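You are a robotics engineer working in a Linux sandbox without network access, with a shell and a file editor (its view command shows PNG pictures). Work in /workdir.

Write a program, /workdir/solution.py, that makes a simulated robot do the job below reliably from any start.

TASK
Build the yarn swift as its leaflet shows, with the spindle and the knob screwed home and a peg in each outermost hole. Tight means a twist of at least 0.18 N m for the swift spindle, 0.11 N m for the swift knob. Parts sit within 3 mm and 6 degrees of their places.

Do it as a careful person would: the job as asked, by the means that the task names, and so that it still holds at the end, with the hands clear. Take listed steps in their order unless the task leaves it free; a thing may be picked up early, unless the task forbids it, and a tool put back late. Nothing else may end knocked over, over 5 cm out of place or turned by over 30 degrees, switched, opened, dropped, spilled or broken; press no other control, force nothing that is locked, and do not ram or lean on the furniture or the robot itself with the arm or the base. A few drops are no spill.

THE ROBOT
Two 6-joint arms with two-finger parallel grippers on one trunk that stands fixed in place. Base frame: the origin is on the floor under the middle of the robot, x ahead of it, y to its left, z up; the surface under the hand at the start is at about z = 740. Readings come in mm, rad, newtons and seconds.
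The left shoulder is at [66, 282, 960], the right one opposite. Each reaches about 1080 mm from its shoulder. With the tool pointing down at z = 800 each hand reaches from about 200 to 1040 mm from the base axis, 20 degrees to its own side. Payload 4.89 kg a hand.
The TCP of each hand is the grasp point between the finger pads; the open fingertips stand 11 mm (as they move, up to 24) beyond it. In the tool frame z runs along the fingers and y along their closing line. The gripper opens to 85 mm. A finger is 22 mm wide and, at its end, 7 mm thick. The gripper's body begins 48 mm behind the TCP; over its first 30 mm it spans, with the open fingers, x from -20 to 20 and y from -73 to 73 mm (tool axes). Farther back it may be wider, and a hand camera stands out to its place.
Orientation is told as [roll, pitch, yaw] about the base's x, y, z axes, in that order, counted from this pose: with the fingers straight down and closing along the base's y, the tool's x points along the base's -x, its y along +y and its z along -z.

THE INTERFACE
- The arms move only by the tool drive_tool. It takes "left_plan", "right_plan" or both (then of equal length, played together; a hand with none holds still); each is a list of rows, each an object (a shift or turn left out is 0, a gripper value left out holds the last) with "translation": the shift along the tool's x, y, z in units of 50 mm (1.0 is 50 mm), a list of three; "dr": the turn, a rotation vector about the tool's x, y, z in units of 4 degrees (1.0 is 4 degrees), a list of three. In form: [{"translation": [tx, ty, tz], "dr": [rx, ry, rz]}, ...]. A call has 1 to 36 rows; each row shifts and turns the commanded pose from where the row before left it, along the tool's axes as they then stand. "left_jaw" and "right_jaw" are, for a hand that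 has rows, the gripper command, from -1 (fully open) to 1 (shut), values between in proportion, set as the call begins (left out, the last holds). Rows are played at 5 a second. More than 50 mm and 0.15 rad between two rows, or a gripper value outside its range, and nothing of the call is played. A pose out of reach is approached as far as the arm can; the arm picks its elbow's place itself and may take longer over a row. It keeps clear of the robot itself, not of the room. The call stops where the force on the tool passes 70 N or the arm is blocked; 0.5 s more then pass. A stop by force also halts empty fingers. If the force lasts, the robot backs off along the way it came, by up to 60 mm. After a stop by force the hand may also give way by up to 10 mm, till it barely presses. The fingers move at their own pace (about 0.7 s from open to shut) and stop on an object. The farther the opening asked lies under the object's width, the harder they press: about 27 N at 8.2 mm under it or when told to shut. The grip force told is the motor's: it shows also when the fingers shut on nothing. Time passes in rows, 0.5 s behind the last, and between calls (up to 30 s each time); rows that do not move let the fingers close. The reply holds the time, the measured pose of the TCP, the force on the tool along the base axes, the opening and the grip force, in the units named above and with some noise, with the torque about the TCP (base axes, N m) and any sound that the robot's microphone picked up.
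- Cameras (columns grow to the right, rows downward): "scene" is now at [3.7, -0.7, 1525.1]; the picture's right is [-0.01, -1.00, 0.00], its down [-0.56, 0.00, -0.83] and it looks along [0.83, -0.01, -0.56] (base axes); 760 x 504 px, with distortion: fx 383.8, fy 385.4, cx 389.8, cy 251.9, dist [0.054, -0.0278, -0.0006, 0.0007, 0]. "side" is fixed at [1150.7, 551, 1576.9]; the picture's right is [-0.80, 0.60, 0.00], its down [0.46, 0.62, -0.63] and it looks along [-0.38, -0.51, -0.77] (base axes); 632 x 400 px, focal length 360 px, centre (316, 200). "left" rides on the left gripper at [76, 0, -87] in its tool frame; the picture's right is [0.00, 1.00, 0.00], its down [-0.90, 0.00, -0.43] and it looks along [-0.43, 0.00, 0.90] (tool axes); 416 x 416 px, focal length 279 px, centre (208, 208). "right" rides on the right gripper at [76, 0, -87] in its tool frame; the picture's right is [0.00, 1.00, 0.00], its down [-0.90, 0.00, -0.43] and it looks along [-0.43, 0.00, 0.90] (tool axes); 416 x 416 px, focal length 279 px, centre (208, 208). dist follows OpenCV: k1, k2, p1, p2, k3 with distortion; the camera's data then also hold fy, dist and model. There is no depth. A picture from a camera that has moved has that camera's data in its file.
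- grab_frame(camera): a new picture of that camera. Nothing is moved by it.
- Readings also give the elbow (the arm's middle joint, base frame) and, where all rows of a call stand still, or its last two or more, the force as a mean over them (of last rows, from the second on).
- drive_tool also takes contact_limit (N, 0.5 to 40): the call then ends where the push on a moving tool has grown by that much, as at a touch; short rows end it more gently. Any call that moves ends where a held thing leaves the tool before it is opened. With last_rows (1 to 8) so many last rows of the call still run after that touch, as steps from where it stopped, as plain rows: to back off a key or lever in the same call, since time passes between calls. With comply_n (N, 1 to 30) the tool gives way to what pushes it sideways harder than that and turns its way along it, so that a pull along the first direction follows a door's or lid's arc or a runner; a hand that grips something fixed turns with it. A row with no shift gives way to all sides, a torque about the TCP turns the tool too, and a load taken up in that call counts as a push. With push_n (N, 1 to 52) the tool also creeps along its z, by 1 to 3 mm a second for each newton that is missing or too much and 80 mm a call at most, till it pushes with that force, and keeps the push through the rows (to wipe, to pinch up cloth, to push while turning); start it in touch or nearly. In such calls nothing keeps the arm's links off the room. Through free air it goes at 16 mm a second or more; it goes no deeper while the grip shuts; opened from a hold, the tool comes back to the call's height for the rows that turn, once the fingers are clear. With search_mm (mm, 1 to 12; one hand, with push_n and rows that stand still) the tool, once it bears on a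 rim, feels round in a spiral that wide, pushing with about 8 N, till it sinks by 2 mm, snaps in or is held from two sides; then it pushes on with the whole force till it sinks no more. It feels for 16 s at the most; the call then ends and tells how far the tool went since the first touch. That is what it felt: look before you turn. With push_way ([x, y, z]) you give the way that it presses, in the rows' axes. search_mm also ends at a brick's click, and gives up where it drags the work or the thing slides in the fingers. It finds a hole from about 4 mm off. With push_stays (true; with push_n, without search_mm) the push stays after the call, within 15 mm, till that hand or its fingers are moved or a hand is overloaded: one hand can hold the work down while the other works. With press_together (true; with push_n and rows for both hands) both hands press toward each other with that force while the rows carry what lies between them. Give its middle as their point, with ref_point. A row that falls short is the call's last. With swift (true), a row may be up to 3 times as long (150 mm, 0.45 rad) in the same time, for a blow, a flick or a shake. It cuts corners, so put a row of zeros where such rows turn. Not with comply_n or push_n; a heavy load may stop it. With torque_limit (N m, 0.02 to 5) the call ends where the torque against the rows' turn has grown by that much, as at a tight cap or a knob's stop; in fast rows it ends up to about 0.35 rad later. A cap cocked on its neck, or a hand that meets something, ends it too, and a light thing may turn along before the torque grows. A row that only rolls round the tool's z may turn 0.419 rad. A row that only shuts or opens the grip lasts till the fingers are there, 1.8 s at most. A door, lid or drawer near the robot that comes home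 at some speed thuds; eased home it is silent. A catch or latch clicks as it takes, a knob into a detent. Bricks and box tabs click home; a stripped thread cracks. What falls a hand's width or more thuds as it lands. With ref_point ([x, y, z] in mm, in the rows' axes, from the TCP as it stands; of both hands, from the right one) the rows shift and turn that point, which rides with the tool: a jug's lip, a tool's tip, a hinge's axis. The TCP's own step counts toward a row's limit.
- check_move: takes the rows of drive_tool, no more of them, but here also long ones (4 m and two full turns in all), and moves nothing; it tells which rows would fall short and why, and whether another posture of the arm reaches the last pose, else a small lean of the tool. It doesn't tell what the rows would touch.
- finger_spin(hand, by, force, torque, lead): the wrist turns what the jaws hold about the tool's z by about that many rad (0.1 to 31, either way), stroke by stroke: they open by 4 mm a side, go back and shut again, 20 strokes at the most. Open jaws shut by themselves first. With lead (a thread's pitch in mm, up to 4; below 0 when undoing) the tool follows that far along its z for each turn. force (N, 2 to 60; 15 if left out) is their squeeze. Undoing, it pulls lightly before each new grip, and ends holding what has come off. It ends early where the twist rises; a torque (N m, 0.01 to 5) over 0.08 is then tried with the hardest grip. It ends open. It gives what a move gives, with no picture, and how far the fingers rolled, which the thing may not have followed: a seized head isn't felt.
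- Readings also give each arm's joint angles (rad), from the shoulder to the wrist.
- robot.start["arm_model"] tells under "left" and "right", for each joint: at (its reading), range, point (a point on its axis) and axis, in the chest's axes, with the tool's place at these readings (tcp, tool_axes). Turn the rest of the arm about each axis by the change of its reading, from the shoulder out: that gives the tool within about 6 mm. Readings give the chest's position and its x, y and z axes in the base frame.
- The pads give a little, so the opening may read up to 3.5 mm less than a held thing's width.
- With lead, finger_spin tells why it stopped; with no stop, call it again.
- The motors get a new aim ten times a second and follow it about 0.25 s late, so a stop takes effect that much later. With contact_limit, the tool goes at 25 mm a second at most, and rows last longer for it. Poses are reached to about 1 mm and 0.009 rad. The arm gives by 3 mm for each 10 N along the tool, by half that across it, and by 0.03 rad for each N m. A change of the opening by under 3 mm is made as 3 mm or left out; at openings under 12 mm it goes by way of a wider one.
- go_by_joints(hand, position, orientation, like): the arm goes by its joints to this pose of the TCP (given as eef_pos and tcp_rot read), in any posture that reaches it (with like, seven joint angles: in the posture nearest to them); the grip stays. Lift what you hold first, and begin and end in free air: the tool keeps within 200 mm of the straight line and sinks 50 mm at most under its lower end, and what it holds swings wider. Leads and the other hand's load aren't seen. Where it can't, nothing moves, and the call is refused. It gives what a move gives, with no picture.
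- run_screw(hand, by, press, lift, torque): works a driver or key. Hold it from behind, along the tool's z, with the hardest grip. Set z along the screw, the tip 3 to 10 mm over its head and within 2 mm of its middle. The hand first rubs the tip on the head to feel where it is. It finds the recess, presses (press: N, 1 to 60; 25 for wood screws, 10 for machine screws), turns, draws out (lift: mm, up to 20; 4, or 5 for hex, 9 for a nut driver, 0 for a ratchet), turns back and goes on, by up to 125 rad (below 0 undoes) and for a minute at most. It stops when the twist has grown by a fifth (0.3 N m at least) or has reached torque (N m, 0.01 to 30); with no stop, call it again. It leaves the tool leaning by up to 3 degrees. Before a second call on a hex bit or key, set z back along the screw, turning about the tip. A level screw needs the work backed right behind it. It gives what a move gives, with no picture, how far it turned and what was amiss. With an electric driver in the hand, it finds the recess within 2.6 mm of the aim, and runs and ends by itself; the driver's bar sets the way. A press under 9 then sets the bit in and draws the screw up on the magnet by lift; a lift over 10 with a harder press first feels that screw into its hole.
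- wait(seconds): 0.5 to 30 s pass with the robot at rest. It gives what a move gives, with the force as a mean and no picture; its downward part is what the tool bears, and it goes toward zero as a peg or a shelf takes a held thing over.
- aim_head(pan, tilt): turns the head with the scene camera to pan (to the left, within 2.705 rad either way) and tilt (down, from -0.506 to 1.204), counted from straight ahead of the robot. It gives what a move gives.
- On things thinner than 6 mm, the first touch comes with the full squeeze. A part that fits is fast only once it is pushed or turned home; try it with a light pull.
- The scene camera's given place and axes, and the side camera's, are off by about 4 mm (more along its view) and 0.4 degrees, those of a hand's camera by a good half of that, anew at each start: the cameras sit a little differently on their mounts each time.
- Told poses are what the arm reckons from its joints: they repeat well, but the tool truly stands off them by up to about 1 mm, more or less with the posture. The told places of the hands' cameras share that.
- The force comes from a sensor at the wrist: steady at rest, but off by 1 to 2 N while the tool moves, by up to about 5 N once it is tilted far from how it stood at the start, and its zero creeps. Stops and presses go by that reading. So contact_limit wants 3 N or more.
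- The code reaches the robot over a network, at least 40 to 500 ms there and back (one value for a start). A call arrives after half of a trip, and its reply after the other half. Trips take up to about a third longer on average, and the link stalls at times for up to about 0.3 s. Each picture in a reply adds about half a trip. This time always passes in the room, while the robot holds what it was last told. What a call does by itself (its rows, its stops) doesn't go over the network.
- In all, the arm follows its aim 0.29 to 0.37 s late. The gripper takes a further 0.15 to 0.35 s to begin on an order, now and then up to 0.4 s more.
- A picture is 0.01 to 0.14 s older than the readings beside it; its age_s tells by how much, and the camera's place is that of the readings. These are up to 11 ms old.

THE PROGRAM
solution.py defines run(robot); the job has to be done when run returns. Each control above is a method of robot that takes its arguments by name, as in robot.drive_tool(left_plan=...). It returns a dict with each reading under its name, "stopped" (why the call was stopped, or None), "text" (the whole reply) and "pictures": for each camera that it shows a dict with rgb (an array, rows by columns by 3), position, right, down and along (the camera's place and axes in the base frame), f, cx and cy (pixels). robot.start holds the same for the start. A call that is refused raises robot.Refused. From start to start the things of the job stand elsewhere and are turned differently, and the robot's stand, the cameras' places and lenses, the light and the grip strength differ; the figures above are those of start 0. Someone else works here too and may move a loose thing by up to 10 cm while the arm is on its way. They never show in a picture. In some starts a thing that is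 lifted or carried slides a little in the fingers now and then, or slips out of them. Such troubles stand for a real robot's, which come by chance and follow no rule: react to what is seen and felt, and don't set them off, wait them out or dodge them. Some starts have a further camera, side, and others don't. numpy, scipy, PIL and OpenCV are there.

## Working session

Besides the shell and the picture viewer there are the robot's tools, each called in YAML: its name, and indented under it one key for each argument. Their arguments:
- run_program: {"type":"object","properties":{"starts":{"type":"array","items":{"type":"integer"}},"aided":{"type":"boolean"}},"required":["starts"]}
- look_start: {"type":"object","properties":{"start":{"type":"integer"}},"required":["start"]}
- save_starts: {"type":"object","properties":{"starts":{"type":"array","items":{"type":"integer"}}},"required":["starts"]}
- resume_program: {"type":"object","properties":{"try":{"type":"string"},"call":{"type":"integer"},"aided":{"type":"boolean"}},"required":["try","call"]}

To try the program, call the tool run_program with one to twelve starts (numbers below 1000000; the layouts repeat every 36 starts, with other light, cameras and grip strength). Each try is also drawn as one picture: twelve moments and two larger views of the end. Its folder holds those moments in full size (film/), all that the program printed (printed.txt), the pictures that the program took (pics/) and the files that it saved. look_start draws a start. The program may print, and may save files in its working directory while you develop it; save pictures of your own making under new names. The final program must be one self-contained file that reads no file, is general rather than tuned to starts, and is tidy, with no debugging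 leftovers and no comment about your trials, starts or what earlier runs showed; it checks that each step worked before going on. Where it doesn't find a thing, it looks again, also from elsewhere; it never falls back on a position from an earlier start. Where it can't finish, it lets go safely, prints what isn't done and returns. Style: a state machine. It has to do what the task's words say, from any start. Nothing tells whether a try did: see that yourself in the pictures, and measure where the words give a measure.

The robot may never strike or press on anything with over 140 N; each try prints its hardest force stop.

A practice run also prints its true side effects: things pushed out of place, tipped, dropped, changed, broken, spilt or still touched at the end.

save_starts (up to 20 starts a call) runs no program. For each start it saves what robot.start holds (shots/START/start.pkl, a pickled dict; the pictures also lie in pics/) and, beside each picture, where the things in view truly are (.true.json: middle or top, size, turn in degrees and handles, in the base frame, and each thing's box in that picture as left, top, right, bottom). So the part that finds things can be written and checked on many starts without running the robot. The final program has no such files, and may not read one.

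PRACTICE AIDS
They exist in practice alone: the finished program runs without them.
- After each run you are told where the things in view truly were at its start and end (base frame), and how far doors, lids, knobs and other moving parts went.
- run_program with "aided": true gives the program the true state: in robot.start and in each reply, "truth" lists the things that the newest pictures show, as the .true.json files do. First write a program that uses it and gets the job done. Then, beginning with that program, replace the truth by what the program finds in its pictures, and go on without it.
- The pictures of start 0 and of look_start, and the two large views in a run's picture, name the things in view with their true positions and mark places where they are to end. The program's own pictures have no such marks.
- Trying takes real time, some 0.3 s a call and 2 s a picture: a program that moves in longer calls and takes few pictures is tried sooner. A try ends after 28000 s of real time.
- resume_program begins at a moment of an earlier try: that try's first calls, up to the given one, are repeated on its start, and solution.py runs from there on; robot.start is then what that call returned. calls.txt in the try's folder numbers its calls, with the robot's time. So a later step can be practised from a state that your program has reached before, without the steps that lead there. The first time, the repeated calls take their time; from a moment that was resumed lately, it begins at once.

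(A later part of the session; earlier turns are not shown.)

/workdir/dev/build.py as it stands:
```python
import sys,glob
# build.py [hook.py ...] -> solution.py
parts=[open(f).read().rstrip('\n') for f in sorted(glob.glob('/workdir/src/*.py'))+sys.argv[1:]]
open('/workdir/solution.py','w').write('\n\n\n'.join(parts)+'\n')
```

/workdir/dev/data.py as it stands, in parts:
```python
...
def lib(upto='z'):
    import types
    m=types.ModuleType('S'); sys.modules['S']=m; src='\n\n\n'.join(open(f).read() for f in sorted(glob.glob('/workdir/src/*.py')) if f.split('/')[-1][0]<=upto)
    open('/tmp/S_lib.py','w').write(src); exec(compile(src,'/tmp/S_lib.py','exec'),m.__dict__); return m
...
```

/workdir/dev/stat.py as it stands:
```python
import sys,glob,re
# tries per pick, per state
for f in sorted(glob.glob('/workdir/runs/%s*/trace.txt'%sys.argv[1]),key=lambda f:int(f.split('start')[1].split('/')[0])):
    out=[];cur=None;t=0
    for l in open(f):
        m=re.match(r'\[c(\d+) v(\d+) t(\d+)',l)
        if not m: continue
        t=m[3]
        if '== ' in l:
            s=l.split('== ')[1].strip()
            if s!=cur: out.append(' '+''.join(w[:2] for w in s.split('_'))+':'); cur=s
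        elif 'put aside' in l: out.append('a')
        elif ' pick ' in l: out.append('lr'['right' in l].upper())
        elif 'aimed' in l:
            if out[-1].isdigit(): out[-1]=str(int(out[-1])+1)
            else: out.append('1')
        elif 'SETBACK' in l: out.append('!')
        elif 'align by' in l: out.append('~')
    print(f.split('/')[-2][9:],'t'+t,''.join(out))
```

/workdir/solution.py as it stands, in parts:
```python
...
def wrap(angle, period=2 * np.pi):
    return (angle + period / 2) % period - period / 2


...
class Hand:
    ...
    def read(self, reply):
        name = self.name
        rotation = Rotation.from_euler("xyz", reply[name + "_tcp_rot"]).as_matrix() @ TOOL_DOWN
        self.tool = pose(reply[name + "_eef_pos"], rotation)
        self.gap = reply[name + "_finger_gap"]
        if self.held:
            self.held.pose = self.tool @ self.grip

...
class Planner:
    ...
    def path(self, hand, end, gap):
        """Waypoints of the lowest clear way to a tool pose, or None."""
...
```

```bash
cd /workdir; export OMP_NUM_THREADS=1 OPENBLAS_NUM_THREADS=1; python dev/stat.py 032 | cut -c1-200; cat runs/02[678]_*/trace.txt runs/032_*/trace.txt | grep -E "HEARD|STOP" | sed 's/^\[[^]]*\] *//; s/[0-9.]\+/N/g' | cut -c1-110 | sort | uniq -c | sort -rn | head; python - <<'E'
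import sys,glob,re; sys.path.insert(0,'/workdir/dev')
import data,tr,numpy as np
S=data.lib(); out=[]
for d in sorted(glob.glob('/workdir/runs/02[78]_*')+glob.glob('/workdir/runs/032_*')):
    r=tr.Run(S,d.split('/')[-1]); A={'swift spindle':[], 'swift knob':[]}
    for v in r.v:
        T={t['name']:t for t in v['truth'] or []}
        for n,k in (('swift spindle',3),('swift knob',8)):
            if n in T and 'swift foot' in T and len(v['built'])>=k and not (v['state'].startswith('TIGHTEN') and len(v['built'])==k): A[n].append(T[n]['yaw']-T['swift foot']['yaw'])
    out.append('/'.join('%d'%S.wrap(a[-1]-a[0],360) if a else '-' for a in A.values()))
print('turn after tightening, spindle/knob (deg, + loosens):',*out)
E
grep -h "spin {" runs/032_start120/trace.txt | cut -c1-170; python dev/build.py; python -m pyflakes solution.py; wc solution.py; grep -nE "open\(|import |print\(|trace|truth" solution.py
```

```text
113 t1284  SU: CHSI: FO:L1 CRFO:R2 SP:aR1R1 TISP: LOWA:L1 LOAR:L1 UPAR:L1 UPWA:L1 KN:R1 TIKN: PE:R1R1R1R1 IN:
120 t1400  SU: CHSI: FO:aL1aL1L1 CRFO:aaR1R1 SP:R1 TISP: LOWA:L1 LOAR:L1 UPAR:L!L1 UPWA:L1 KN:L1 TIKN: PE:~L1R1R1R1 IN:
121 t1180  SU: CHSI: FO:aL1L1 CRFO:L1 SP:L1 TISP: LOWA:L1 LOAR:L1 UPAR:L1 UPWA:L1 KN:L1 TIKN: PE:~R1L1L1L1 IN:
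122 t1152  SU: CHSI: FO:L1 CRFO:L1 SP:L1 TISP: LOWA:L1 LOAR:L1 UPAR:L1 UPWA:L1 KN:L1 TIKN: PE:~L1R1R1L1 IN:
123 t1282  SU: CHSI: FO:aR1L1 CRFO:R1 SP:aR1L1 TISP: LOWA:L1 LOAR:L1 UPAR:L1 UPWA:R1 KN:L1 TIKN: PE:~R1L1R1R1 IN:
125 t1434  SU: CHSI: FO:L1 CRFO:R1 SP:L1 TISP: LOWA:L1 LOAR:L1 UPAR:L1 UPWA:R1 KN:L1 TIKN: PE:~R1R1R1~R1 IN:
126 t1264  SU: CHSI: FO:R1 CRFO:R1 SP:R1 TISP: LOWA:R1 LOAR:L1 UPAR:L1 UPWA:R1 KN:R1 TIKN: PE:R1R1R1R1 IN:
128 t1234  SU: CHSI: FO:L1 CRFO:R1 SP:R1 TISP: LOWA:L1 LOAR:L1 UPAR:L1 UPWA:L1 KN:L1 TIKN: PE:R1R2L2R1 IN:
130 t1267  SU: CHSI: FO:L1 CRFO:R1 SP:L1 TISP: LOWA:L1 LOAR:L1 UPAR:L1 UPWA:L!L1 KN:L1 TIKN: PE:R1L1R1R1 IN:
131 t1254  SU: CHSI: FO:L1 CRFO:R1 SP:aR1R1 TISP: LOWA:L1 LOAR:L1 UPAR:L1 UPWA:R1 KN:R1 TIKN: PE:R1R1R1R1 IN:
133 t1330  SU: CHSI: FO:aL1R1 CRFO:R1 SP:L!L1 TISP: LOWA:R1 LOAR:L1 UPAR:L1 UPWA:L1!L1 KN:L1 TIKN: PE:R1R1R2R1 IN:
137 t1196  SU: CHSI: FO:aL1L1 CRFO:L1 SP:L1 TISP: LOWA:L1 LOAR:L1 UPAR:L1 UPWA:L1 KN:L1 TIKN: PE:R1L1L1R1 IN:
      9 STOP stopped in row N (left hand): the held thing left the tool; the commanded pose is now the measured one
      3 STOP stopped in row N (right hand): the held thing left the tool; the commanded pose is now the measured one
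      1 HEARD thud
turn after tightening, spindle/knob (deg, + loosens): -1/0 -15/0 -3/0 -7/0 -2/0 0/0 -1/0 0/0 -2/0 0/0 -10/0 0/0 -1/0 1/0 -7/0 -5/0 -4/0 -/- -4/0 -3/0 -1/0 -5/0 0/0 -2/0 -4/0 -7/0 -5/0 -15/0 -17/0 -10/0 0/0 -1/0 -1/0 0/0 -3/-1 -1/0
[c180 v56 t477 cpu68]    spin {'hand': 'left', 'by': 28, 'lead': 1.0, 'torque': 0.27} -> None 18.326 z 801.8
[c181 v56 t540 cpu68]    spin {'hand': 'left', 'by': 20, 'lead': 1.0, 'torque': 0.27} -> None 15.708 z 800.5
[c182 v56 t563 cpu68]    spin {'hand': 'left', 'by': 14, 'lead': 1.0, 'torque': 0.27} -> the twist at the wrist rose to the torque asked for 0.332 z 801.7
[c337 v104 t918 cpu101]    spin {'hand': 'left', 'by': 6.283185307179586, 'lead': 1.25, 'torque': 0.17} -> None 6.283 z 868.2
[c354 v107 t1024 cpu104]    spin {'hand': 'left', 'by': 28, 'lead': 1.25, 'torque': 0.17} -> None 18.326 z 862.1
[c355 v107 t1095 cpu104]    spin {'hand': 'left', 'by': 20, 'lead': 1.25, 'torque': 0.17} -> the twist at the wrist rose to the torque asked for 12.985 z 860.6
  2446  15096 123909 solution.py
8:import itertools
9:from collections import Counter
10:from dataclasses import dataclass
11:from enum import Enum
13:import cv2
14:import numpy as np
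15:from scipy.spatial.transform import Rotation
2081:        print("The yarn swift is built.")
2422:            print(f"Setback while trying to {self.state.value}: {setback}")
2440:            print(f"The hands could not be parked: {setback}")
2442:        print("Not done: " + "; ".join(state.value for state in states[states.index(self.state):-1]) + ".")
python3.13: No module named pyflakes
```

```bash
cd /workdir && wc -l solution.py && grep -n "print(" solution.py | head && grep -nE "open\(|pickle|truth|np\.load|imread|imwrite" solution.py | head; python -c "import ast;ast.parse(open('solution.py').read())" && echo ok; md5sum solution.py
```

```text
2446 solution.py
2081:        print("The yarn swift is built.")
2422:            print(f"Setback while trying to {self.state.value}: {setback}")
2440:            print(f"The hands could not be parked: {setback}")
2442:        print("Not done: " + "; ".join(state.value for state in states[states.index(self.state):-1]) + ".")
ok
394bdb0c3393b44c94b805d6a7e5b412  solution.py
```

run_program:
  starts: [144,145,146,147,148,149,150,151,152,153,154,155]

```text
start 144: the program ran to its end; ended at 1179 s after 438 calls; force stops 0; side effects: none; picture: runs/033_start144/film.png
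truly, at the start (base frame, mm): swift foot middle [745.0, 126.0, 758.0], turned -84.0 degrees; cross foot middle [796.0, -182.0, 758.0], turned 2.0 degrees; nylon washer middle [683.0, -79.0, 753.0], turned -90.0 degrees; nylon washer middle [931.0, 219.0, 753.0], turned 18.0 degrees; swift arm middle [780.0, 327.0, 757.0], turned 2.0 degrees; swift arm middle [778.0, 402.0, 757.0], turned 2.0 degrees; yarn peg middle [749.0, -264.0, 806.0], turned -88.0 degrees; yarn peg middle [799.0, -262.0, 806.0], turned -88.0 degrees; yarn peg middle [849.0, -261.0, 806.0], turned -88.0 degrees; yarn peg middle [899.0, -259.0, 806.0], turned -88.0 degrees; swift spindle middle [657.0, -247.0, 764.0], turned -91.0 degrees; swift knob middle [739.0, -101.0, 760.0], turned -76.0 degrees; yarn swift project board middle [788.0, 72.0, 744.0], turned -88.0 degrees; peg holder middle [799.0, -262.0, 760.0], turned -88.0 degrees
truly, at the end (base frame, mm): swift foot middle [718.0, 89.0, 758.0], turned -43.0 degrees; cross foot middle [718.0, 89.0, 758.0], turned 47.0 degrees; nylon washer middle [719.0, 89.0, 801.0], turned -72.0 degrees; nylon washer middle [718.0, 89.0, 825.0], turned 1.0 degrees; swift arm middle [718.0, 89.0, 813.0], turned -43.0 degrees; swift arm middle [718.0, 89.0, 813.0], turned 47.0 degrees; yarn peg middle [824.0, 202.0, 856.0], turned -60.0 degrees; yarn peg middle [612.0, -24.0, 856.0], turned -65.0 degrees; yarn peg middle [605.0, 195.0, 856.0], turned -28.0 degrees; yarn peg middle [831.0, -17.0, 856.0], turned -73.0 degrees; swift spindle middle [718.0, 89.0, 796.0], turned -73.0 degrees; swift knob middle [718.0, 89.0, 841.0], turned -55.0 degrees; peg holder middle [800.0, -262.0, 760.0], turned -88.0 degrees
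Setback while trying to put on the lower arm: the arm slipped out of the fingers
The yarn swift is built.

start 145: the program ran to its end; ended at 1295 s after 449 calls; force stops 0; side effects: none; picture: runs/033_start145/film.png
truly, at the start (base frame, mm): swift foot middle [732.0, 108.0, 758.0], turned 179.0 degrees; cross foot middle [799.0, -175.0, 758.0], turned 2.0 degrees; nylon washer middle [705.0, 230.0, 753.0], turned -24.0 degrees; nylon washer middle [867.0, 229.0, 753.0], turned -180.0 degrees; swift arm middle [780.0, 334.0, 757.0], turned 2.0 degrees; swift arm middle [778.0, 409.0, 757.0], turned 2.0 degrees; yarn peg middle [752.0, -257.0, 806.0], turned -88.0 degrees; yarn peg middle [802.0, -255.0, 806.0], turned -88.0 degrees; yarn peg middle [851.0, -253.0, 806.0], turned -88.0 degrees; yarn peg middle [901.0, -252.0, 806.0], turned -88.0 degrees; swift spindle middle [830.0, -73.0, 764.0], turned 176.0 degrees; swift knob middle [594.0, -75.0, 755.0], turned -84.0 degrees; peg holder middle [802.0, -255.0, 760.0], turned -88.0 degrees; yarn swift project board middle [789.0, 80.0, 744.0], turned -88.0 degrees
truly, at the end (base frame, mm): swift foot middle [741.0, 56.0, 758.0], turned 167.0 degrees; cross foot middle [741.0, 56.0, 758.0], turned 77.0 degrees; nylon washer middle [742.0, 56.0, 801.0], turned -36.0 degrees; nylon washer middle [741.0, 56.0, 825.0], turned 154.0 degrees; swift arm middle [742.0, 56.0, 813.0], turned -14.0 degrees; swift arm middle [742.0, 56.0, 813.0], turned -104.0 degrees; yarn peg middle [892.0, 18.0, 856.0], turned -66.0 degrees; yarn peg middle [592.0, 94.0, 856.0], turned -61.0 degrees; yarn peg middle [780.0, 206.0, 856.0], turned -59.0 degrees; yarn peg middle [703.0, -94.0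, 856.0], turned -66.0 degrees; swift spindle middle [741.0, 56.0, 796.0], turned -71.0 degrees; swift knob middle [741.0, 56.0, 841.0], turned 38.0 degrees; peg holder middle [802.0, -255.0, 760.0], turned -88.0 degrees
Setback while trying to put on the upper washer: the washer is not where it was
The yarn swift is built.

start 146: the program ran to its end; ended at 1189 s after 435 calls; force stops 0; side effects: none; picture: runs/033_start146/film.png
truly, at the start (base frame, mm): swift foot middle [815.0, 69.0, 758.0], turned 100.0 degrees; cross foot middle [843.0, -183.0, 758.0], turned -1.0 degrees; nylon washer middle [856.0, 266.0, 753.0], turned 119.0 degrees; nylon washer middle [965.0, 206.0, 753.0], turned -112.0 degrees; swift arm middle [850.0, 327.0, 757.0], turned -1.0 degrees; swift arm middle [851.0, 402.0, 757.0], turned -1.0 degrees; yarn peg middle [791.0, -262.0, 806.0], turned -91.0 degrees; yarn peg middle [841.0, -263.0, 806.0], turned -91.0 degrees; yarn peg middle [891.0, -263.0, 806.0], turned -91.0 degrees; yarn peg middle [941.0, -264.0, 806.0], turned -91.0 degrees; swift spindle middle [720.0, 26.0, 764.0], turned -24.0 degrees; swift knob middle [645.0, 8.0, 751.0], turned -107.0 degrees; yarn swift project board middle [846.0, 72.0, 744.0], turned -91.0 degrees; peg holder middle [841.0, -263.0, 760.0], turned -91.0 degrees
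truly, at the end (base frame, mm): swift foot middle [839.0, 162.0, 758.0], turned 134.0 degrees; cross foot middle [839.0, 162.0, 758.0], turned 45.0 degrees; nylon washer middle [839.0, 162.0, 825.0], turned 115.0 degrees; nylon washer middle [838.0, 161.0, 801.0], turned -121.0 degrees; swift arm middle [839.0, 162.0, 813.0], turned -45.0 degrees; swift arm middle [838.0, 162.0, 813.0], turned 45.0 degrees; yarn peg middle [948.0, 271.0, 856.0], turned -51.0 degrees; yarn peg middle [729.0, 271.0, 856.0], turned -45.0 degrees; yarn peg middle [948.0, 52.0, 856.0], turned -78.0 degrees; yarn peg middle [729.0, 52.0, 856.0], turned -62.0 degrees; swift spindle middle [839.0, 162.0, 796.0], turned -49.0 degrees; swift knob middle [839.0, 162.0, 841.0], turned -93.0 degrees
The yarn swift is built.

start 147: the program ran to its end; ended at 1122 s after 423 calls; force stops 0; side effects: none; picture: runs/033_start147/film.png
truly, at the start (base frame, mm): swift foot middle [743.0, -43.0, 758.0], turned 29.0 degrees; cross foot middle [786.0, -167.0, 758.0], turned 1.0 degrees; nylon washer middle [708.0, 171.0, 753.0], turned -12.0 degrees; nylon washer middle [879.0, 209.0, 753.0], turned 18.0 degrees; swift arm middle [777.0, 343.0, 757.0], turned 1.0 degrees; swift arm middle [775.0, 418.0, 757.0], turned 1.0 degrees; yarn peg middle [738.0, -248.0, 806.0], turned -89.0 degrees; yarn peg middle [788.0, -247.0, 806.0], turned -89.0 degrees; yarn peg middle [838.0, -246.0, 806.0], turned -89.0 degrees; yarn peg middle [888.0, -245.0, 806.0], turned -89.0 degrees; swift spindle middle [816.0, -426.0, 755.0], turned -80.0 degrees; swift knob middle [650.0, 176.0, 760.0], turned -86.0 degrees; yarn swift project board middle [781.0, 88.0, 744.0], turned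 -89.0 degrees; peg holder middle [788.0, -247.0, 760.0], turned -89.0 degrees
truly, at the end (base frame, mm): swift foot middle [713.0, 6.0, 758.0], turned 46.0 degrees; cross foot middle [713.0, 6.0, 758.0], turned -43.0 degrees; nylon washer middle [713.0, 7.0, 825.0], turned -24.0 degrees; nylon washer middle [714.0, 6.0, 801.0], turned -8.0 degrees; swift arm middle [713.0, 6.0, 813.0], turned 45.0 degrees; swift arm middle [713.0, 6.0, 813.0], turned -45.0 degrees; yarn peg middle [822.0, 116.0, 856.0], turned -69.0 degrees; yarn peg middle [604.0, -104.0, 856.0], turned -68.0 degrees; yarn peg middle [603.0, 115.0, 856.0], turned -53.0 degrees; yarn peg middle [823.0, -103.0, 856.0], turned -88.0 degrees; swift spindle middle [713.0, 6.0, 796.0], turned 162.0 degrees; swift knob middle [713.0, 6.0, 841.0], turned -95.0 degrees; peg holder middle [788.0, -247.0, 760.0], turned -89.0 degrees
The yarn swift is built.

start 148: the program ran to its end; ended at 1109 s after 397 calls; force stops 0; side effects: none; picture: runs/033_start148/film.png
truly, at the start (base frame, mm): swift foot middle [811.0, 170.0, 758.0], turned -109.0 degrees; cross foot middle [798.0, -191.0, 758.0], turned 1.0 degrees; nylon washer middle [682.0, 55.0, 753.0], turned -48.0 degrees; nylon washer middle [949.0, 188.0, 753.0], turned 172.0 degrees; swift arm middle [790.0, 319.0, 757.0], turned 1.0 degrees; swift arm middle [789.0, 394.0, 757.0], turned 1.0 degrees; yarn peg middle [749.0, -272.0, 806.0], turned -89.0 degrees; yarn peg middle [799.0, -271.0, 806.0], turned -89.0 degrees; yarn peg middle [849.0, -270.0, 806.0], turned -89.0 degrees; yarn peg middle [899.0, -270.0, 806.0], turned -89.0 degrees; swift spindle middle [635.0, -234.0, 764.0], turned -7.0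 degrees; swift knob middle [655.0, 145.0, 760.0], turned -10.0 degrees; yarn swift project board middle [794.0, 64.0, 744.0], turned -89.0 degrees
truly, at the end (base frame, mm): swift foot middle [773.0, 12.0, 758.0], turned -75.0 degrees; cross foot middle [773.0, 12.0, 758.0], turned 16.0 degrees; nylon washer middle [773.0, 12.0, 801.0], turned -44.0 degrees; nylon washer middle [773.0, 13.0, 825.0], turned 155.0 degrees; swift arm middle [773.0, 12.0, 813.0], turned -76.0 degrees; swift arm middle [773.0, 12.0, 813.0], turned 14.0 degrees; yarn peg middle [736.0, 163.0, 856.0], turned -54.0 degrees; yarn peg middle [811.0, -138.0, 856.0], turned -80.0 degrees; yarn peg middle [622.0, -25.0, 856.0], turned -61.0 degrees; yarn peg middle [923.0, 50.0, 856.0], turned -74.0 degrees; swift spindle middle [773.0, 12.0, 796.0], turned -37.0 degrees; swift knob middle [773.0, 12.0, 841.0], turned -17.0 degrees; peg holder middle [799.0, -271.0, 760.0], turned -89.0 degrees
The yarn swift is built.

start 149: the program ran to its end; ended at 1247 s after 436 calls; force stops 0; side effects: none; picture: runs/033_start149/film.png
truly, at the start (base frame, mm): swift foot middle [800.0, 105.0, 758.0], turned -94.0 degrees; cross foot middle [799.0, -224.0, 758.0], turned 0.0 degrees; nylon washer middle [610.0, 32.0, 750.0], turned 150.0 degrees; nylon washer middle [953.0, 141.0, 753.0], turned 14.0 degrees; swift arm middle [795.0, 286.0, 757.0], turned 0.0 degrees; swift arm middle [794.0, 361.0, 757.0], turned 0.0 degrees; yarn peg middle [750.0, -305.0, 806.0], turned -90.0 degrees; yarn peg middle [800.0, -304.0, 806.0], turned -90.0 degrees; yarn peg middle [850.0, -304.0, 806.0], turned -90.0 degrees; yarn peg middle [900.0, -304.0, 806.0], turned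 -90.0 degrees; swift spindle middle [778.0, -363.0, 755.0], turned 93.0 degrees; swift knob middle [743.0, -86.0, 760.0], turned -33.0 degrees; peg holder middle [800.0, -304.0, 760.0], turned -90.0 degrees; yarn swift project board middle [797.0, 31.0, 744.0], turned -90.0 degrees
truly, at the end (base frame, mm): swift foot middle [737.0, 40.0, 758.0], turned -135.0 degrees; cross foot middle [737.0, 40.0, 758.0], turned -45.0 degrees; nylon washer middle [736.0, 41.0, 801.0], turned 153.0 degrees; nylon washer middle [737.0, 40.0, 825.0], turned -5.0 degrees; swift arm middle [737.0, 40.0, 813.0], turned 45.0 degrees; swift arm middle [737.0, 40.0, 813.0], turned -45.0 degrees; yarn peg middle [847.0, 149.0, 856.0], turned -65.0 degrees; yarn peg middle [627.0, -69.0, 856.0], turned -68.0 degrees; yarn peg middle [628.0, 150.0, 856.0], turned -52.0 degrees; yarn peg middle [846.0, -70.0, 856.0], turned -72.0 degrees; swift spindle middle [737.0, 40.0, 796.0], turned 57.0 degrees; swift knob middle [737.0, 40.0, 841.0], turned -35.0 degrees; peg holder middle [801.0, -304.0, 760.0], turned -89.0 degrees
The yarn swift is built.

start 150: the program ran to its end; ended at 1343 s after 437 calls; force stops 0; side effects: none; picture: runs/033_start150/film.png
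truly, at the start (base frame, mm): swift foot middle [833.0, -8.0, 758.0], turned 137.0 degrees; cross foot middle [841.0, -192.0, 758.0], turned 1.0 degrees; nylon washer middle [694.0, 208.0, 753.0], turned -35.0 degrees; nylon washer middle [912.0, 260.0, 753.0], turned 19.0 degrees; swift arm middle [835.0, 318.0, 757.0], turned 1.0 degrees; swift arm middle [834.0, 393.0, 757.0], turned 1.0 degrees; yarn peg middle [791.0, -272.0, 806.0], turned -89.0 degrees; yarn peg middle [841.0, -272.0, 806.0], turned -89.0 degrees; yarn peg middle [891.0, -271.0, 806.0], turned -89.0 degrees; yarn peg middle [941.0, -270.0, 806.0], turned -89.0 degrees; swift spindle middle [691.0, 15.0, 764.0], turned 90.0 degrees; swift knob middle [701.0, 99.0, 760.0], turned -91.0 degrees; peg holder middle [841.0, -272.0, 760.0], turned -89.0 degrees
truly, at the end (base frame, mm): swift foot middle [850.0, 92.0, 758.0], turned 120.0 degrees; cross foot middle [850.0, 92.0, 758.0], turned 31.0 degrees; nylon washer middle [851.0, 92.0, 801.0], turned -41.0 degrees; nylon washer middle [850.0, 92.0, 825.0], turned 13.0 degrees; swift arm middle [851.0, 92.0, 813.0], turned -60.0 degrees; swift arm middle [851.0, 92.0, 813.0], turned 30.0 degrees; yarn peg middle [985.0, 169.0, 856.0], turned -68.0 degrees; yarn peg middle [716.0, 15.0, 856.0], turned -60.0 degrees; yarn peg middle [774.0, 227.0, 856.0], turned -51.0 degrees; yarn peg middle [927.0, -43.0, 856.0], turned -73.0 degrees; swift spindle middle [850.0, 92.0, 796.0], turned 77.0 degrees; swift knob middle [850.0, 92.0, 841.0], turned -89.0 degrees
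Setback while trying to screw the knob home: the right arm was stopped: stopped in row 8 (right hand): the arm was blocked (forearm on something outside); the commanded pose is now the measured one
The yarn swift is built.

start 151: the program ran to its end; ended at 1303 s after 479 calls; force stops 0; side effects: none; picture: runs/033_start151/film.png
truly, at the start (base frame, mm): swift foot middle [795.0, 170.0, 758.0], turned -90.0 degrees; cross foot middle [785.0, -85.0, 758.0], turned 0.0 degrees; nylon washer middle [620.0, 290.0, 753.0], turned -169.0 degrees; nylon washer middle [942.0, 180.0, 753.0], turned 64.0 degrees; swift arm middle [785.0, 425.0, 757.0], turned 0.0 degrees; swift arm middle [785.0, 500.0, 757.0], turned 0.0 degrees; yarn peg middle [735.0, -165.0, 806.0], turned -90.0 degrees; yarn peg middle [785.0, -165.0, 806.0], turned -90.0 degrees; yarn peg middle [835.0, -165.0, 806.0], turned -90.0 degrees; yarn peg middle [885.0, -165.0, 806.0], turned -90.0 degrees; swift spindle middle [792.0, 18.0, 764.0], turned 1.0 degrees; swift knob middle [716.0, 193.0, 760.0], turned -47.0 degrees; peg holder middle [785.0, -165.0, 760.0], turned -90.0 degrees; yarn swift project board middle [785.0, 170.0, 744.0], turned -90.0 degrees
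truly, at the end (base frame, mm): swift foot middle [818.0, 191.0, 758.0], turned -134.0 degrees; cross foot middle [818.0, 191.0, 758.0], turned -44.0 degrees; nylon washer middle [818.0, 191.0, 825.0], turned -179.0 degrees; nylon washer middle [818.0, 191.0, 801.0], turned 57.0 degrees; swift arm middle [818.0, 191.0, 813.0], turned 46.0 degrees; swift arm middle [818.0, 191.0, 813.0], turned -44.0 degrees; yarn peg middle [927.0, 302.0, 856.0], turned -65.0 degrees; yarn peg middle [708.0, 300.0, 856.0], turned -63.0 degrees; yarn peg middle [929.0, 83.0, 856.0], turned -83.0 degrees; yarn peg middle [710.0, 81.0, 856.0], turned -64.0 degrees; swift spindle middle [818.0, 191.0, 796.0], turned 13.0 degrees; swift knob middle [818.0, 191.0, 841.0], turned -41.0 degrees
Setback while trying to lay down the swift foot: the swift foot is not where it was
The yarn swift is built.

start 152: the program ran to its end; ended at 1245 s after 434 calls; force stops 0; side effects: none; picture: runs/033_start152/film.png
truly, at the start (base frame, mm): swift foot middle [872.0, -23.0, 758.0], turned -153.0 degrees; cross foot middle [845.0, -246.0, 758.0], turned 2.0 degrees; nylon washer middle [734.0, 90.0, 753.0], turned 160.0 degrees; nylon washer middle [892.0, 160.0, 753.0], turned 117.0 degrees; swift arm middle [826.0, 264.0, 757.0], turned 2.0 degrees; swift arm middle [823.0, 339.0, 757.0], turned 2.0 degrees; yarn peg middle [798.0, -328.0, 806.0], turned -88.0 degrees; yarn peg middle [848.0, -326.0, 806.0], turned -88.0 degrees; yarn peg middle [898.0, -324.0, 806.0], turned -88.0 degrees; yarn peg middle [948.0, -322.0, 806.0], turned -88.0 degrees; swift spindle middle [900.0, -422.0, 754.0], turned -106.0 degrees; swift knob middle [672.0, -36.0, 760.0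], turned -145.0 degrees; yarn swift project board middle [836.0, 9.0, 744.0], turned -88.0 degrees; peg holder middle [848.0, -326.0, 760.0], turned -88.0 degrees
truly, at the end (base frame, mm): swift foot middle [768.0, -34.0, 758.0], turned -133.0 degrees; cross foot middle [768.0, -34.0, 758.0], turned -43.0 degrees; nylon washer middle [768.0, -34.0, 801.0], turned 154.0 degrees; nylon washer middle [768.0, -34.0, 825.0], turned 95.0 degrees; swift arm middle [768.0, -34.0, 813.0], turned 48.0 degrees; swift arm middle [768.0, -34.0, 813.0], turned -42.0 degrees; yarn peg middle [872.0, 80.0, 856.0], turned -56.0 degrees; yarn peg middle [653.0, 70.0, 856.0], turned -59.0 degrees; yarn peg middle [663.0, -149.0, 856.0], turned -75.0 degrees; yarn peg middle [883.0, -138.0, 856.0], turned -78.0 degrees; swift spindle middle [768.0, -34.0, 796.0], turned -128.0 degrees; swift knob middle [768.0, -34.0, 841.0], turned -128.0 degrees
The yarn swift is built.

start 153: the program ran to its end; ended at 1215 s after 457 calls; force stops 0; side effects: none; picture: runs/033_start153/film.png
truly, at the start (base frame, mm): swift foot middle [796.0, 201.0, 758.0], turned -18.0 degrees; cross foot middle [797.0, -104.0, 758.0], turned 0.0 degrees; nylon washer middle [622.0, 354.0, 753.0], turned 95.0 degrees; nylon washer middle [947.0, 85.0, 753.0], turned -75.0 degrees; swift arm middle [795.0, 406.0, 757.0], turned 0.0 degrees; swift arm middle [795.0, 481.0, 757.0], turned 0.0 degrees; yarn peg middle [747.0, -185.0, 806.0], turned -90.0 degrees; yarn peg middle [797.0, -184.0, 806.0], turned -90.0 degrees; yarn peg middle [847.0, -184.0, 806.0], turned -90.0 degrees; yarn peg middle [897.0, -184.0, 806.0], turned -90.0 degrees; swift spindle middle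 [728.0, -271.0, 755.0], turned -77.0 degrees; swift knob middle [685.0, 35.0, 760.0], turned 58.0 degrees; peg holder middle [797.0, -184.0, 760.0], turned -90.0 degrees; yarn swift project board middle [796.0, 151.0, 744.0], turned -90.0 degrees
truly, at the end (base frame, mm): swift foot middle [750.0, 139.0, 758.0], turned 15.0 degrees; cross foot middle [750.0, 139.0, 758.0], turned 105.0 degrees; nylon washer middle [751.0, 139.0, 801.0], turned 79.0 degrees; nylon washer middle [750.0, 139.0, 825.0], turned -70.0 degrees; swift arm middle [750.0, 139.0, 813.0], turned 14.0 degrees; swift arm middle [750.0, 139.0, 813.0], turned -76.0 degrees; yarn peg middle [712.0, 289.0, 856.0], turned -51.0 degrees; yarn peg middle [900.0, 178.0, 856.0], turned -68.0 degrees; yarn peg middle [789.0, -11.0, 856.0], turned -72.0 degrees; yarn peg middle [600.0, 101.0, 856.0], turned -63.0 degrees; swift spindle middle [750.0, 139.0, 796.0], turned -167.0 degrees; swift knob middle [750.0, 139.0, 841.0], turned 68.0 degrees
Setback while trying to lay the cross foot into it: the cross foot is not where it was
The yarn swift is built.

start 154: the program ran to its end; ended at 1419 s after 520 calls; force stops 0; side effects: none; picture: runs/033_start154/film.png
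truly, at the start (base frame, mm): swift foot middle [668.0, 71.0, 758.0], turned 93.0 degrees; cross foot middle [787.0, -239.0, 758.0], turned 1.0 degrees; nylon washer middle [749.0, 409.0, 749.0], turned 95.0 degrees; nylon washer middle [934.0, -83.0, 753.0], turned -23.0 degrees; swift arm middle [808.0, 244.0, 757.0], turned -173.0 degrees; swift arm middle [781.0, 346.0, 757.0], turned 1.0 degrees; yarn peg middle [737.0, -320.0, 806.0], turned -89.0 degrees; yarn peg middle [787.0, -319.0, 806.0], turned -89.0 degrees; yarn peg middle [837.0, -319.0, 806.0], turned -89.0 degrees; yarn peg middle [887.0, -318.0, 806.0], turned -89.0 degrees; swift spindle middle [897.0, -360.0, 764.0], turned 1.0 degrees; swift knob middle [807.0, -145.0, 760.0], turned 55.0 degrees; yarn swift project board middle [784.0, 16.0, 744.0], turned -89.0 degrees; peg holder middle [787.0, -319.0, 760.0], turned -89.0 degrees
truly, at the end (base frame, mm): swift foot middle [712.0, 44.0, 758.0], turned 134.0 degrees; cross foot middle [712.0, 44.0, 758.0], turned 45.0 degrees; nylon washer middle [712.0, 44.0, 825.0], turned 49.0 degrees; nylon washer middle [713.0, 43.0, 801.0], turned -5.0 degrees; swift arm middle [712.0, 44.0, 813.0], turned 134.0 degrees; swift arm middle [712.0, 44.0, 813.0], turned 45.0 degrees; yarn peg middle [822.0, 152.0, 856.0], turned -1.0 degrees; yarn peg middle [602.0, -65.0, 856.0], turned -65.0 degrees; yarn peg middle [604.0, 155.0, 856.0], turned -59.0 degrees; yarn peg middle [821.0, -67.0, 856.0], turned -69.0 degrees; swift spindle middle [712.0, 44.0, 796.0], turned 41.0 degrees; swift knob middle [712.0, 44.0, 841.0], turned 68.0 degrees; peg holder middle [787.0, -319.0, 760.0], turned -89.0 degrees
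Setback while trying to stand a peg in each outermost hole: the peg does not sit right
Setback while trying to stand a peg in each outermost hole: the fingers did not get the peg right
The yarn swift is built.

start 155: the program ran to its end; ended at 1222 s after 431 calls; force stops 0; side effects: none; picture: runs/033_start155/film.png
truly, at the start (base frame, mm): swift foot middle [876.0, -6.0, 758.0], turned -89.0 degrees; cross foot middle [844.0, -229.0, 758.0], turned 2.0 degrees; nylon washer middle [678.0, 118.0, 753.0], turned 82.0 degrees; nylon washer middle [955.0, 13.0, 753.0], turned -35.0 degrees; swift arm middle [829.0, 281.0, 757.0], turned 2.0 degrees; swift arm middle [827.0, 356.0, 757.0], turned 2.0 degrees; yarn peg middle [796.0, -310.0, 806.0], turned -88.0 degrees; yarn peg middle [846.0, -309.0, 806.0], turned -88.0 degrees; yarn peg middle [896.0, -308.0, 806.0], turned -88.0 degrees; yarn peg middle [946.0, -306.0, 806.0], turned -88.0 degrees; swift spindle middle [745.0, 30.0, 764.0], turned -115.0 degrees; swift knob middle [722.0, -108.0, 760.0], turned -171.0 degrees; yarn swift project board middle [836.0, 26.0, 744.0], turned -88.0 degrees; peg holder middle [846.0, -309.0, 760.0], turned -88.0 degrees
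truly, at the end (base frame, mm): swift foot middle [789.0, 64.0, 758.0], turned -73.0 degrees; cross foot middle [789.0, 64.0, 758.0], turned 17.0 degrees; nylon washer middle [789.0, 65.0, 801.0], turned 83.0 degrees; nylon washer middle [789.0, 64.0, 825.0], turned -36.0 degrees; swift arm middle [789.0, 65.0, 813.0], turned -73.0 degrees; swift arm middle [789.0, 65.0, 813.0], turned 17.0 degrees; yarn peg middle [640.0, 20.0, 856.0], turned -64.0 degrees; yarn peg middle [937.0, 109.0, 856.0], turned -63.0 degrees; yarn peg middle [744.0, 213.0, 856.0], turned -59.0 degrees; yarn peg middle [833.0, -83.0, 856.0], turned -71.0 degrees; swift spindle middle [789.0, 64.0, 796.0], turned 9.0 degrees; swift knob middle [789.0, 64.0, 841.0], turned -147.0 degrees
The yarn swift is built.
```

```bash
cd /workdir && ls runs/033_start150 && cat runs/033_start150/printed.txt && wc -l runs/033_start150/calls.txt && grep -n -i "block" runs/033_start150/calls.txt | cut -c1-400; grep -il "blocked" runs/*/printed.txt runs/*/calls.txt runs/*/trace.txt 2>/dev/null
```

```text
calls.txt
film
film.png
pics
printed.txt
solution.py
Setback while trying to screw the knob home: the right arm was stopped: stopped in row 8 (right hand): the arm was blocked (forearm on something outside); the commanded pose is now the measured one
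The yarn swift is built.
437 runs/033_start150/calls.txt
runs/020_start0/printed.txt
runs/020_start13/printed.txt
runs/020_start27/printed.txt
runs/033_start150/printed.txt
runs/020_start0/trace.txt
runs/020_start13/trace.txt
runs/020_start27/trace.txt
runs/024_start6/trace.txt
```

View /workdir/runs/033_start150/film.png

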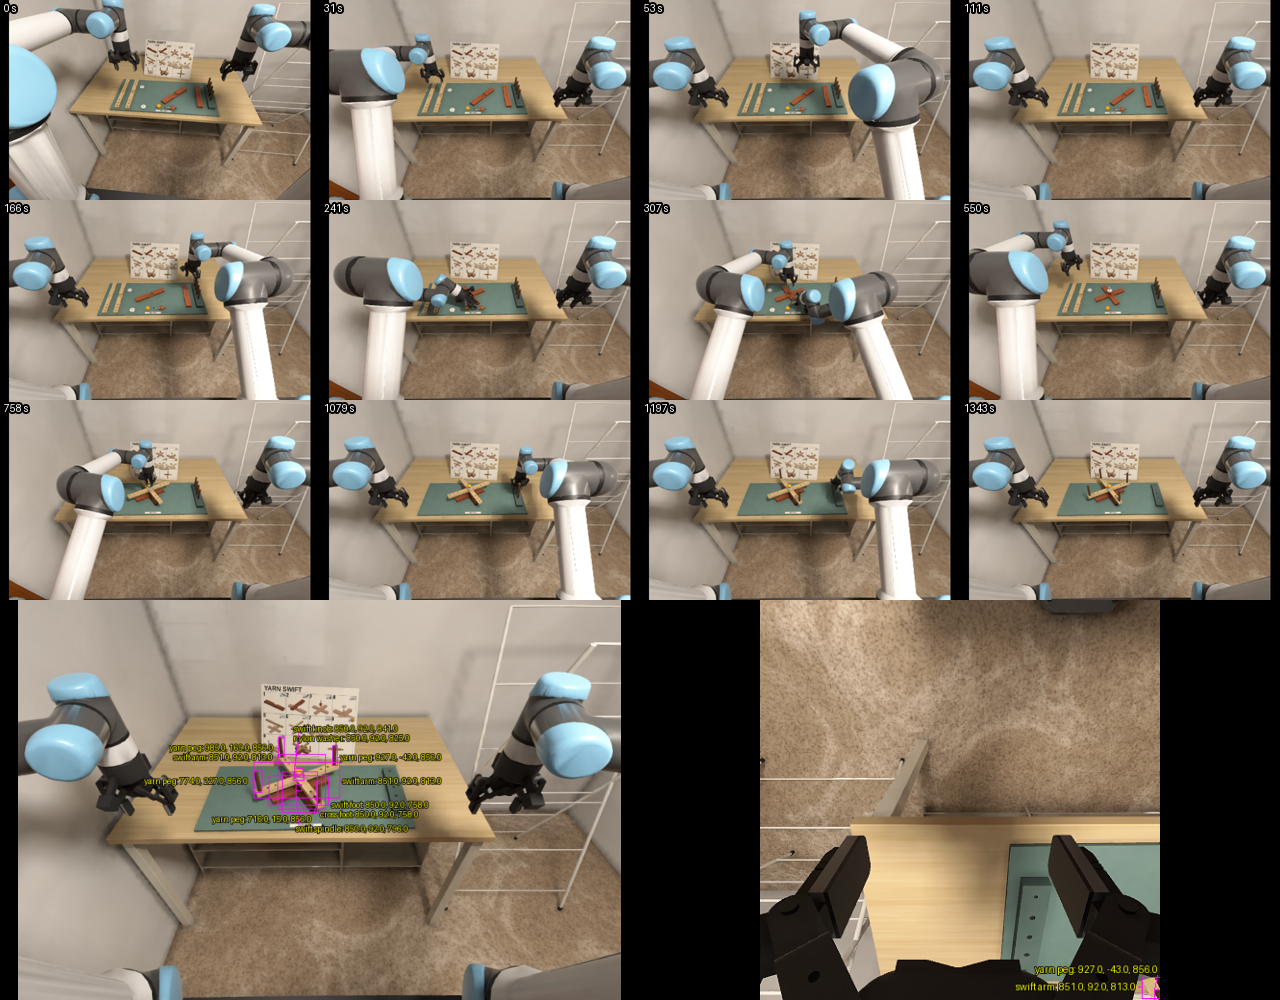

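```bash
cd /workdir && awk 'NR>=255 && NR<=345' runs/033_start150/calls.txt | cut -c1-200; grep -ih "blocked" runs/020_start{0,13,27}/printed.txt | cut -c1-300; grep -i blocked runs/024_start6/trace.txt | cut -c1-400
```

```text
255 757.9 s drive_tool
256 759.5 s drive_tool
257 789.8 s finger_spin
258 791.9 s drive_tool
259 794.3 s drive_tool
260 794.7 s grab_frame
261 799.4 s drive_tool
262 799.8 s grab_frame
263 808.2 s drive_tool
264 809.6 s drive_tool
265 814.5 s drive_tool
266 816.6 s drive_tool
267 818.8 s drive_tool
268 821.1 s drive_tool
269 823.5 s drive_tool
270 826.1 s drive_tool
271 830.9 s drive_tool
272 834.1 s drive_tool
273 834.5 s grab_frame
274 836.5 s drive_tool
275 837.0 s grab_frame
276 839.5 s drive_tool
277 840.0 s grab_frame
278 842.1 s drive_tool
279 842.5 s grab_frame
280 846.4 s drive_tool
281 849.8 s drive_tool
282 850.2 s grab_frame
283 852.3 s drive_tool
284 852.7 s grab_frame
285 855.4 s drive_tool
286 855.8 s grab_frame
287 857.8 s drive_tool
288 858.2 s grab_frame
289 864.5 s drive_tool
290 866.5 s drive_tool
291 868.8 s drive_tool
292 871.4 s drive_tool
293 874.1 s drive_tool
294 877.7 s drive_tool
295 879.1 s drive_tool
296 879.5 s grab_frame
297 881.4 s drive_tool
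298 884.4 s drive_tool
299 953.4 s finger_spin
300 1025.3 s finger_spin
301 1027.5 s drive_tool
302 1030.2 s drive_tool
303 1035.6 s drive_tool
304 1037.1 s drive_tool
305 1041.4 s drive_tool
306 1041.8 s grab_frame
307 1046.5 s drive_tool
308 1046.9 s grab_frame
309 1051.2 s drive_tool
310 1051.6 s grab_frame
311 1056.9 s drive_tool
312 1059.9 s drive_tool
313 1061.3 s drive_tool
314 1061.8 s grab_frame
315 1066.4 s drive_tool
316 1067.1 s grab_frame
317 1074.3 s drive_tool
318 1074.8 s grab_frame
319 1076.5 s drive_tool
320 1079.3 s drive_tool
321 1080.9 s drive_tool
322 1082.9 s drive_tool
323 1087.2 s drive_tool
324 1087.6 s grab_frame
325 1089.6 s drive_tool
326 1090.1 s grab_frame
327 1092.5 s drive_tool
328 1093.9 s drive_tool
329 1097.2 s drive_tool
330 1099.7 s drive_tool
331 1101.4 s drive_tool
332 1103.6 s drive_tool
333 1105.8 s drive_tool
334 1106.2 s grab_frame
335 1110.9 s drive_tool
336 1111.3 s grab_frame
337 1114.6 s drive_tool
338 1115.1 s grab_frame
339 1119.8 s drive_tool
340 1120.2 s grab_frame
341 1124.2 s drive_tool
342 1125.6 s drive_tool
343 1130.4 s drive_tool
344 1130.8 s grab_frame
345 1132.5 s drive_tool
Setback while trying to screw the knob home: the right arm was stopped: stopped in row 3 (right hand): the arm was blocked (forearm on something outside); the commanded pose is now the measured one
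Setback while trying to screw the knob home: the right arm was stopped: stopped in row 4 (right hand): the arm was blocked (forearm on something outside); the commanded pose is now the measured one
Setback while trying to screw the knob home: the right arm was stopped: stopped in row 4 (right hand): the arm was blocked (forearm on something outside); the commanded pose is now the measured one
Setback while trying to screw the knob home: the right arm was stopped: stopped in row 4 (right hand): the arm was blocked (forearm on something outside); the commanded pose is now the measured one
Setback while trying to screw the knob home: the right arm was stopped: stopped in row 4 (right hand): the arm was blocked (forearm on something outside); the commanded pose is now the measured one
Setback while trying to screw the knob home: the right arm was stopped: stopped in row 9 (right hand): the arm was blocked (forearm on something outside); the commanded pose is now the measured one
Setback while trying to screw the knob home: the right arm was stopped: stopped in row 9 (right hand): the arm was blocked (forearm on something outside); the commanded pose is now the measured one
Setback while trying to screw the knob home: the right arm was stopped: stopped in row 9 (right hand): the arm was blocked (forearm on something outside); the commanded pose is now the measured one
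Setback while trying to screw the knob home: the right arm was stopped: stopped in row 9 (right hand): the arm was blocked (forearm on something outside); the commanded pose is now the measured one
Setback while trying to screw the knob home: the right arm was stopped: stopped in row 8 (right hand): the arm was blocked (forearm on something outside); the commanded pose is now the measured one
Setback while trying to screw the knob home: the right arm was stopped: stopped in row 9 (right hand): the arm was blocked (forearm on something outside); the commanded pose is now the measured one
Setback while trying to screw the knob home: the right arm was stopped: stopped in row 9 (right hand): the arm was blocked (forearm on something outside); the commanded pose is now the measured one
Setback while trying to screw the knob home: the right arm was stopped: stopped in row 9 (right hand): the arm was blocked (forearm on something outside); the commanded pose is now the measured one
Setback while trying to screw the knob home: the right arm was stopped: stopped in row 4 (right hand): the arm was blocked (forearm on something outside); the commanded pose is now the measured one
Setback while trying to screw the knob home: the right arm was stopped: stopped in row 5 (right hand): the arm was blocked (forearm on something outside); the commanded pose is now the measured one
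Setback while trying to screw the knob home: the right arm was stopped: stopped in row 4 (right hand): the arm was blocked (forearm on something outside); the commanded pose is now the measured one
Setback while trying to screw the knob home: the right arm was stopped: stopped in row 4 (right hand): the arm was blocked (forearm on something outside); the commanded pose is now the measured one
Setback while trying to screw the knob home: the right arm was stopped: stopped in row 5 (right hand): the arm was blocked (forearm on something outside); the commanded pose is now the measured one
[c391 v120 t1138 cpu86]    spin {'hand': 'left', 'by': 28, 'lead': 1.25, 'torque': 0.17} -> the arm was blocked (forearm on something outside); the commanded pose is now the measured one 15.184 z 859.9
```

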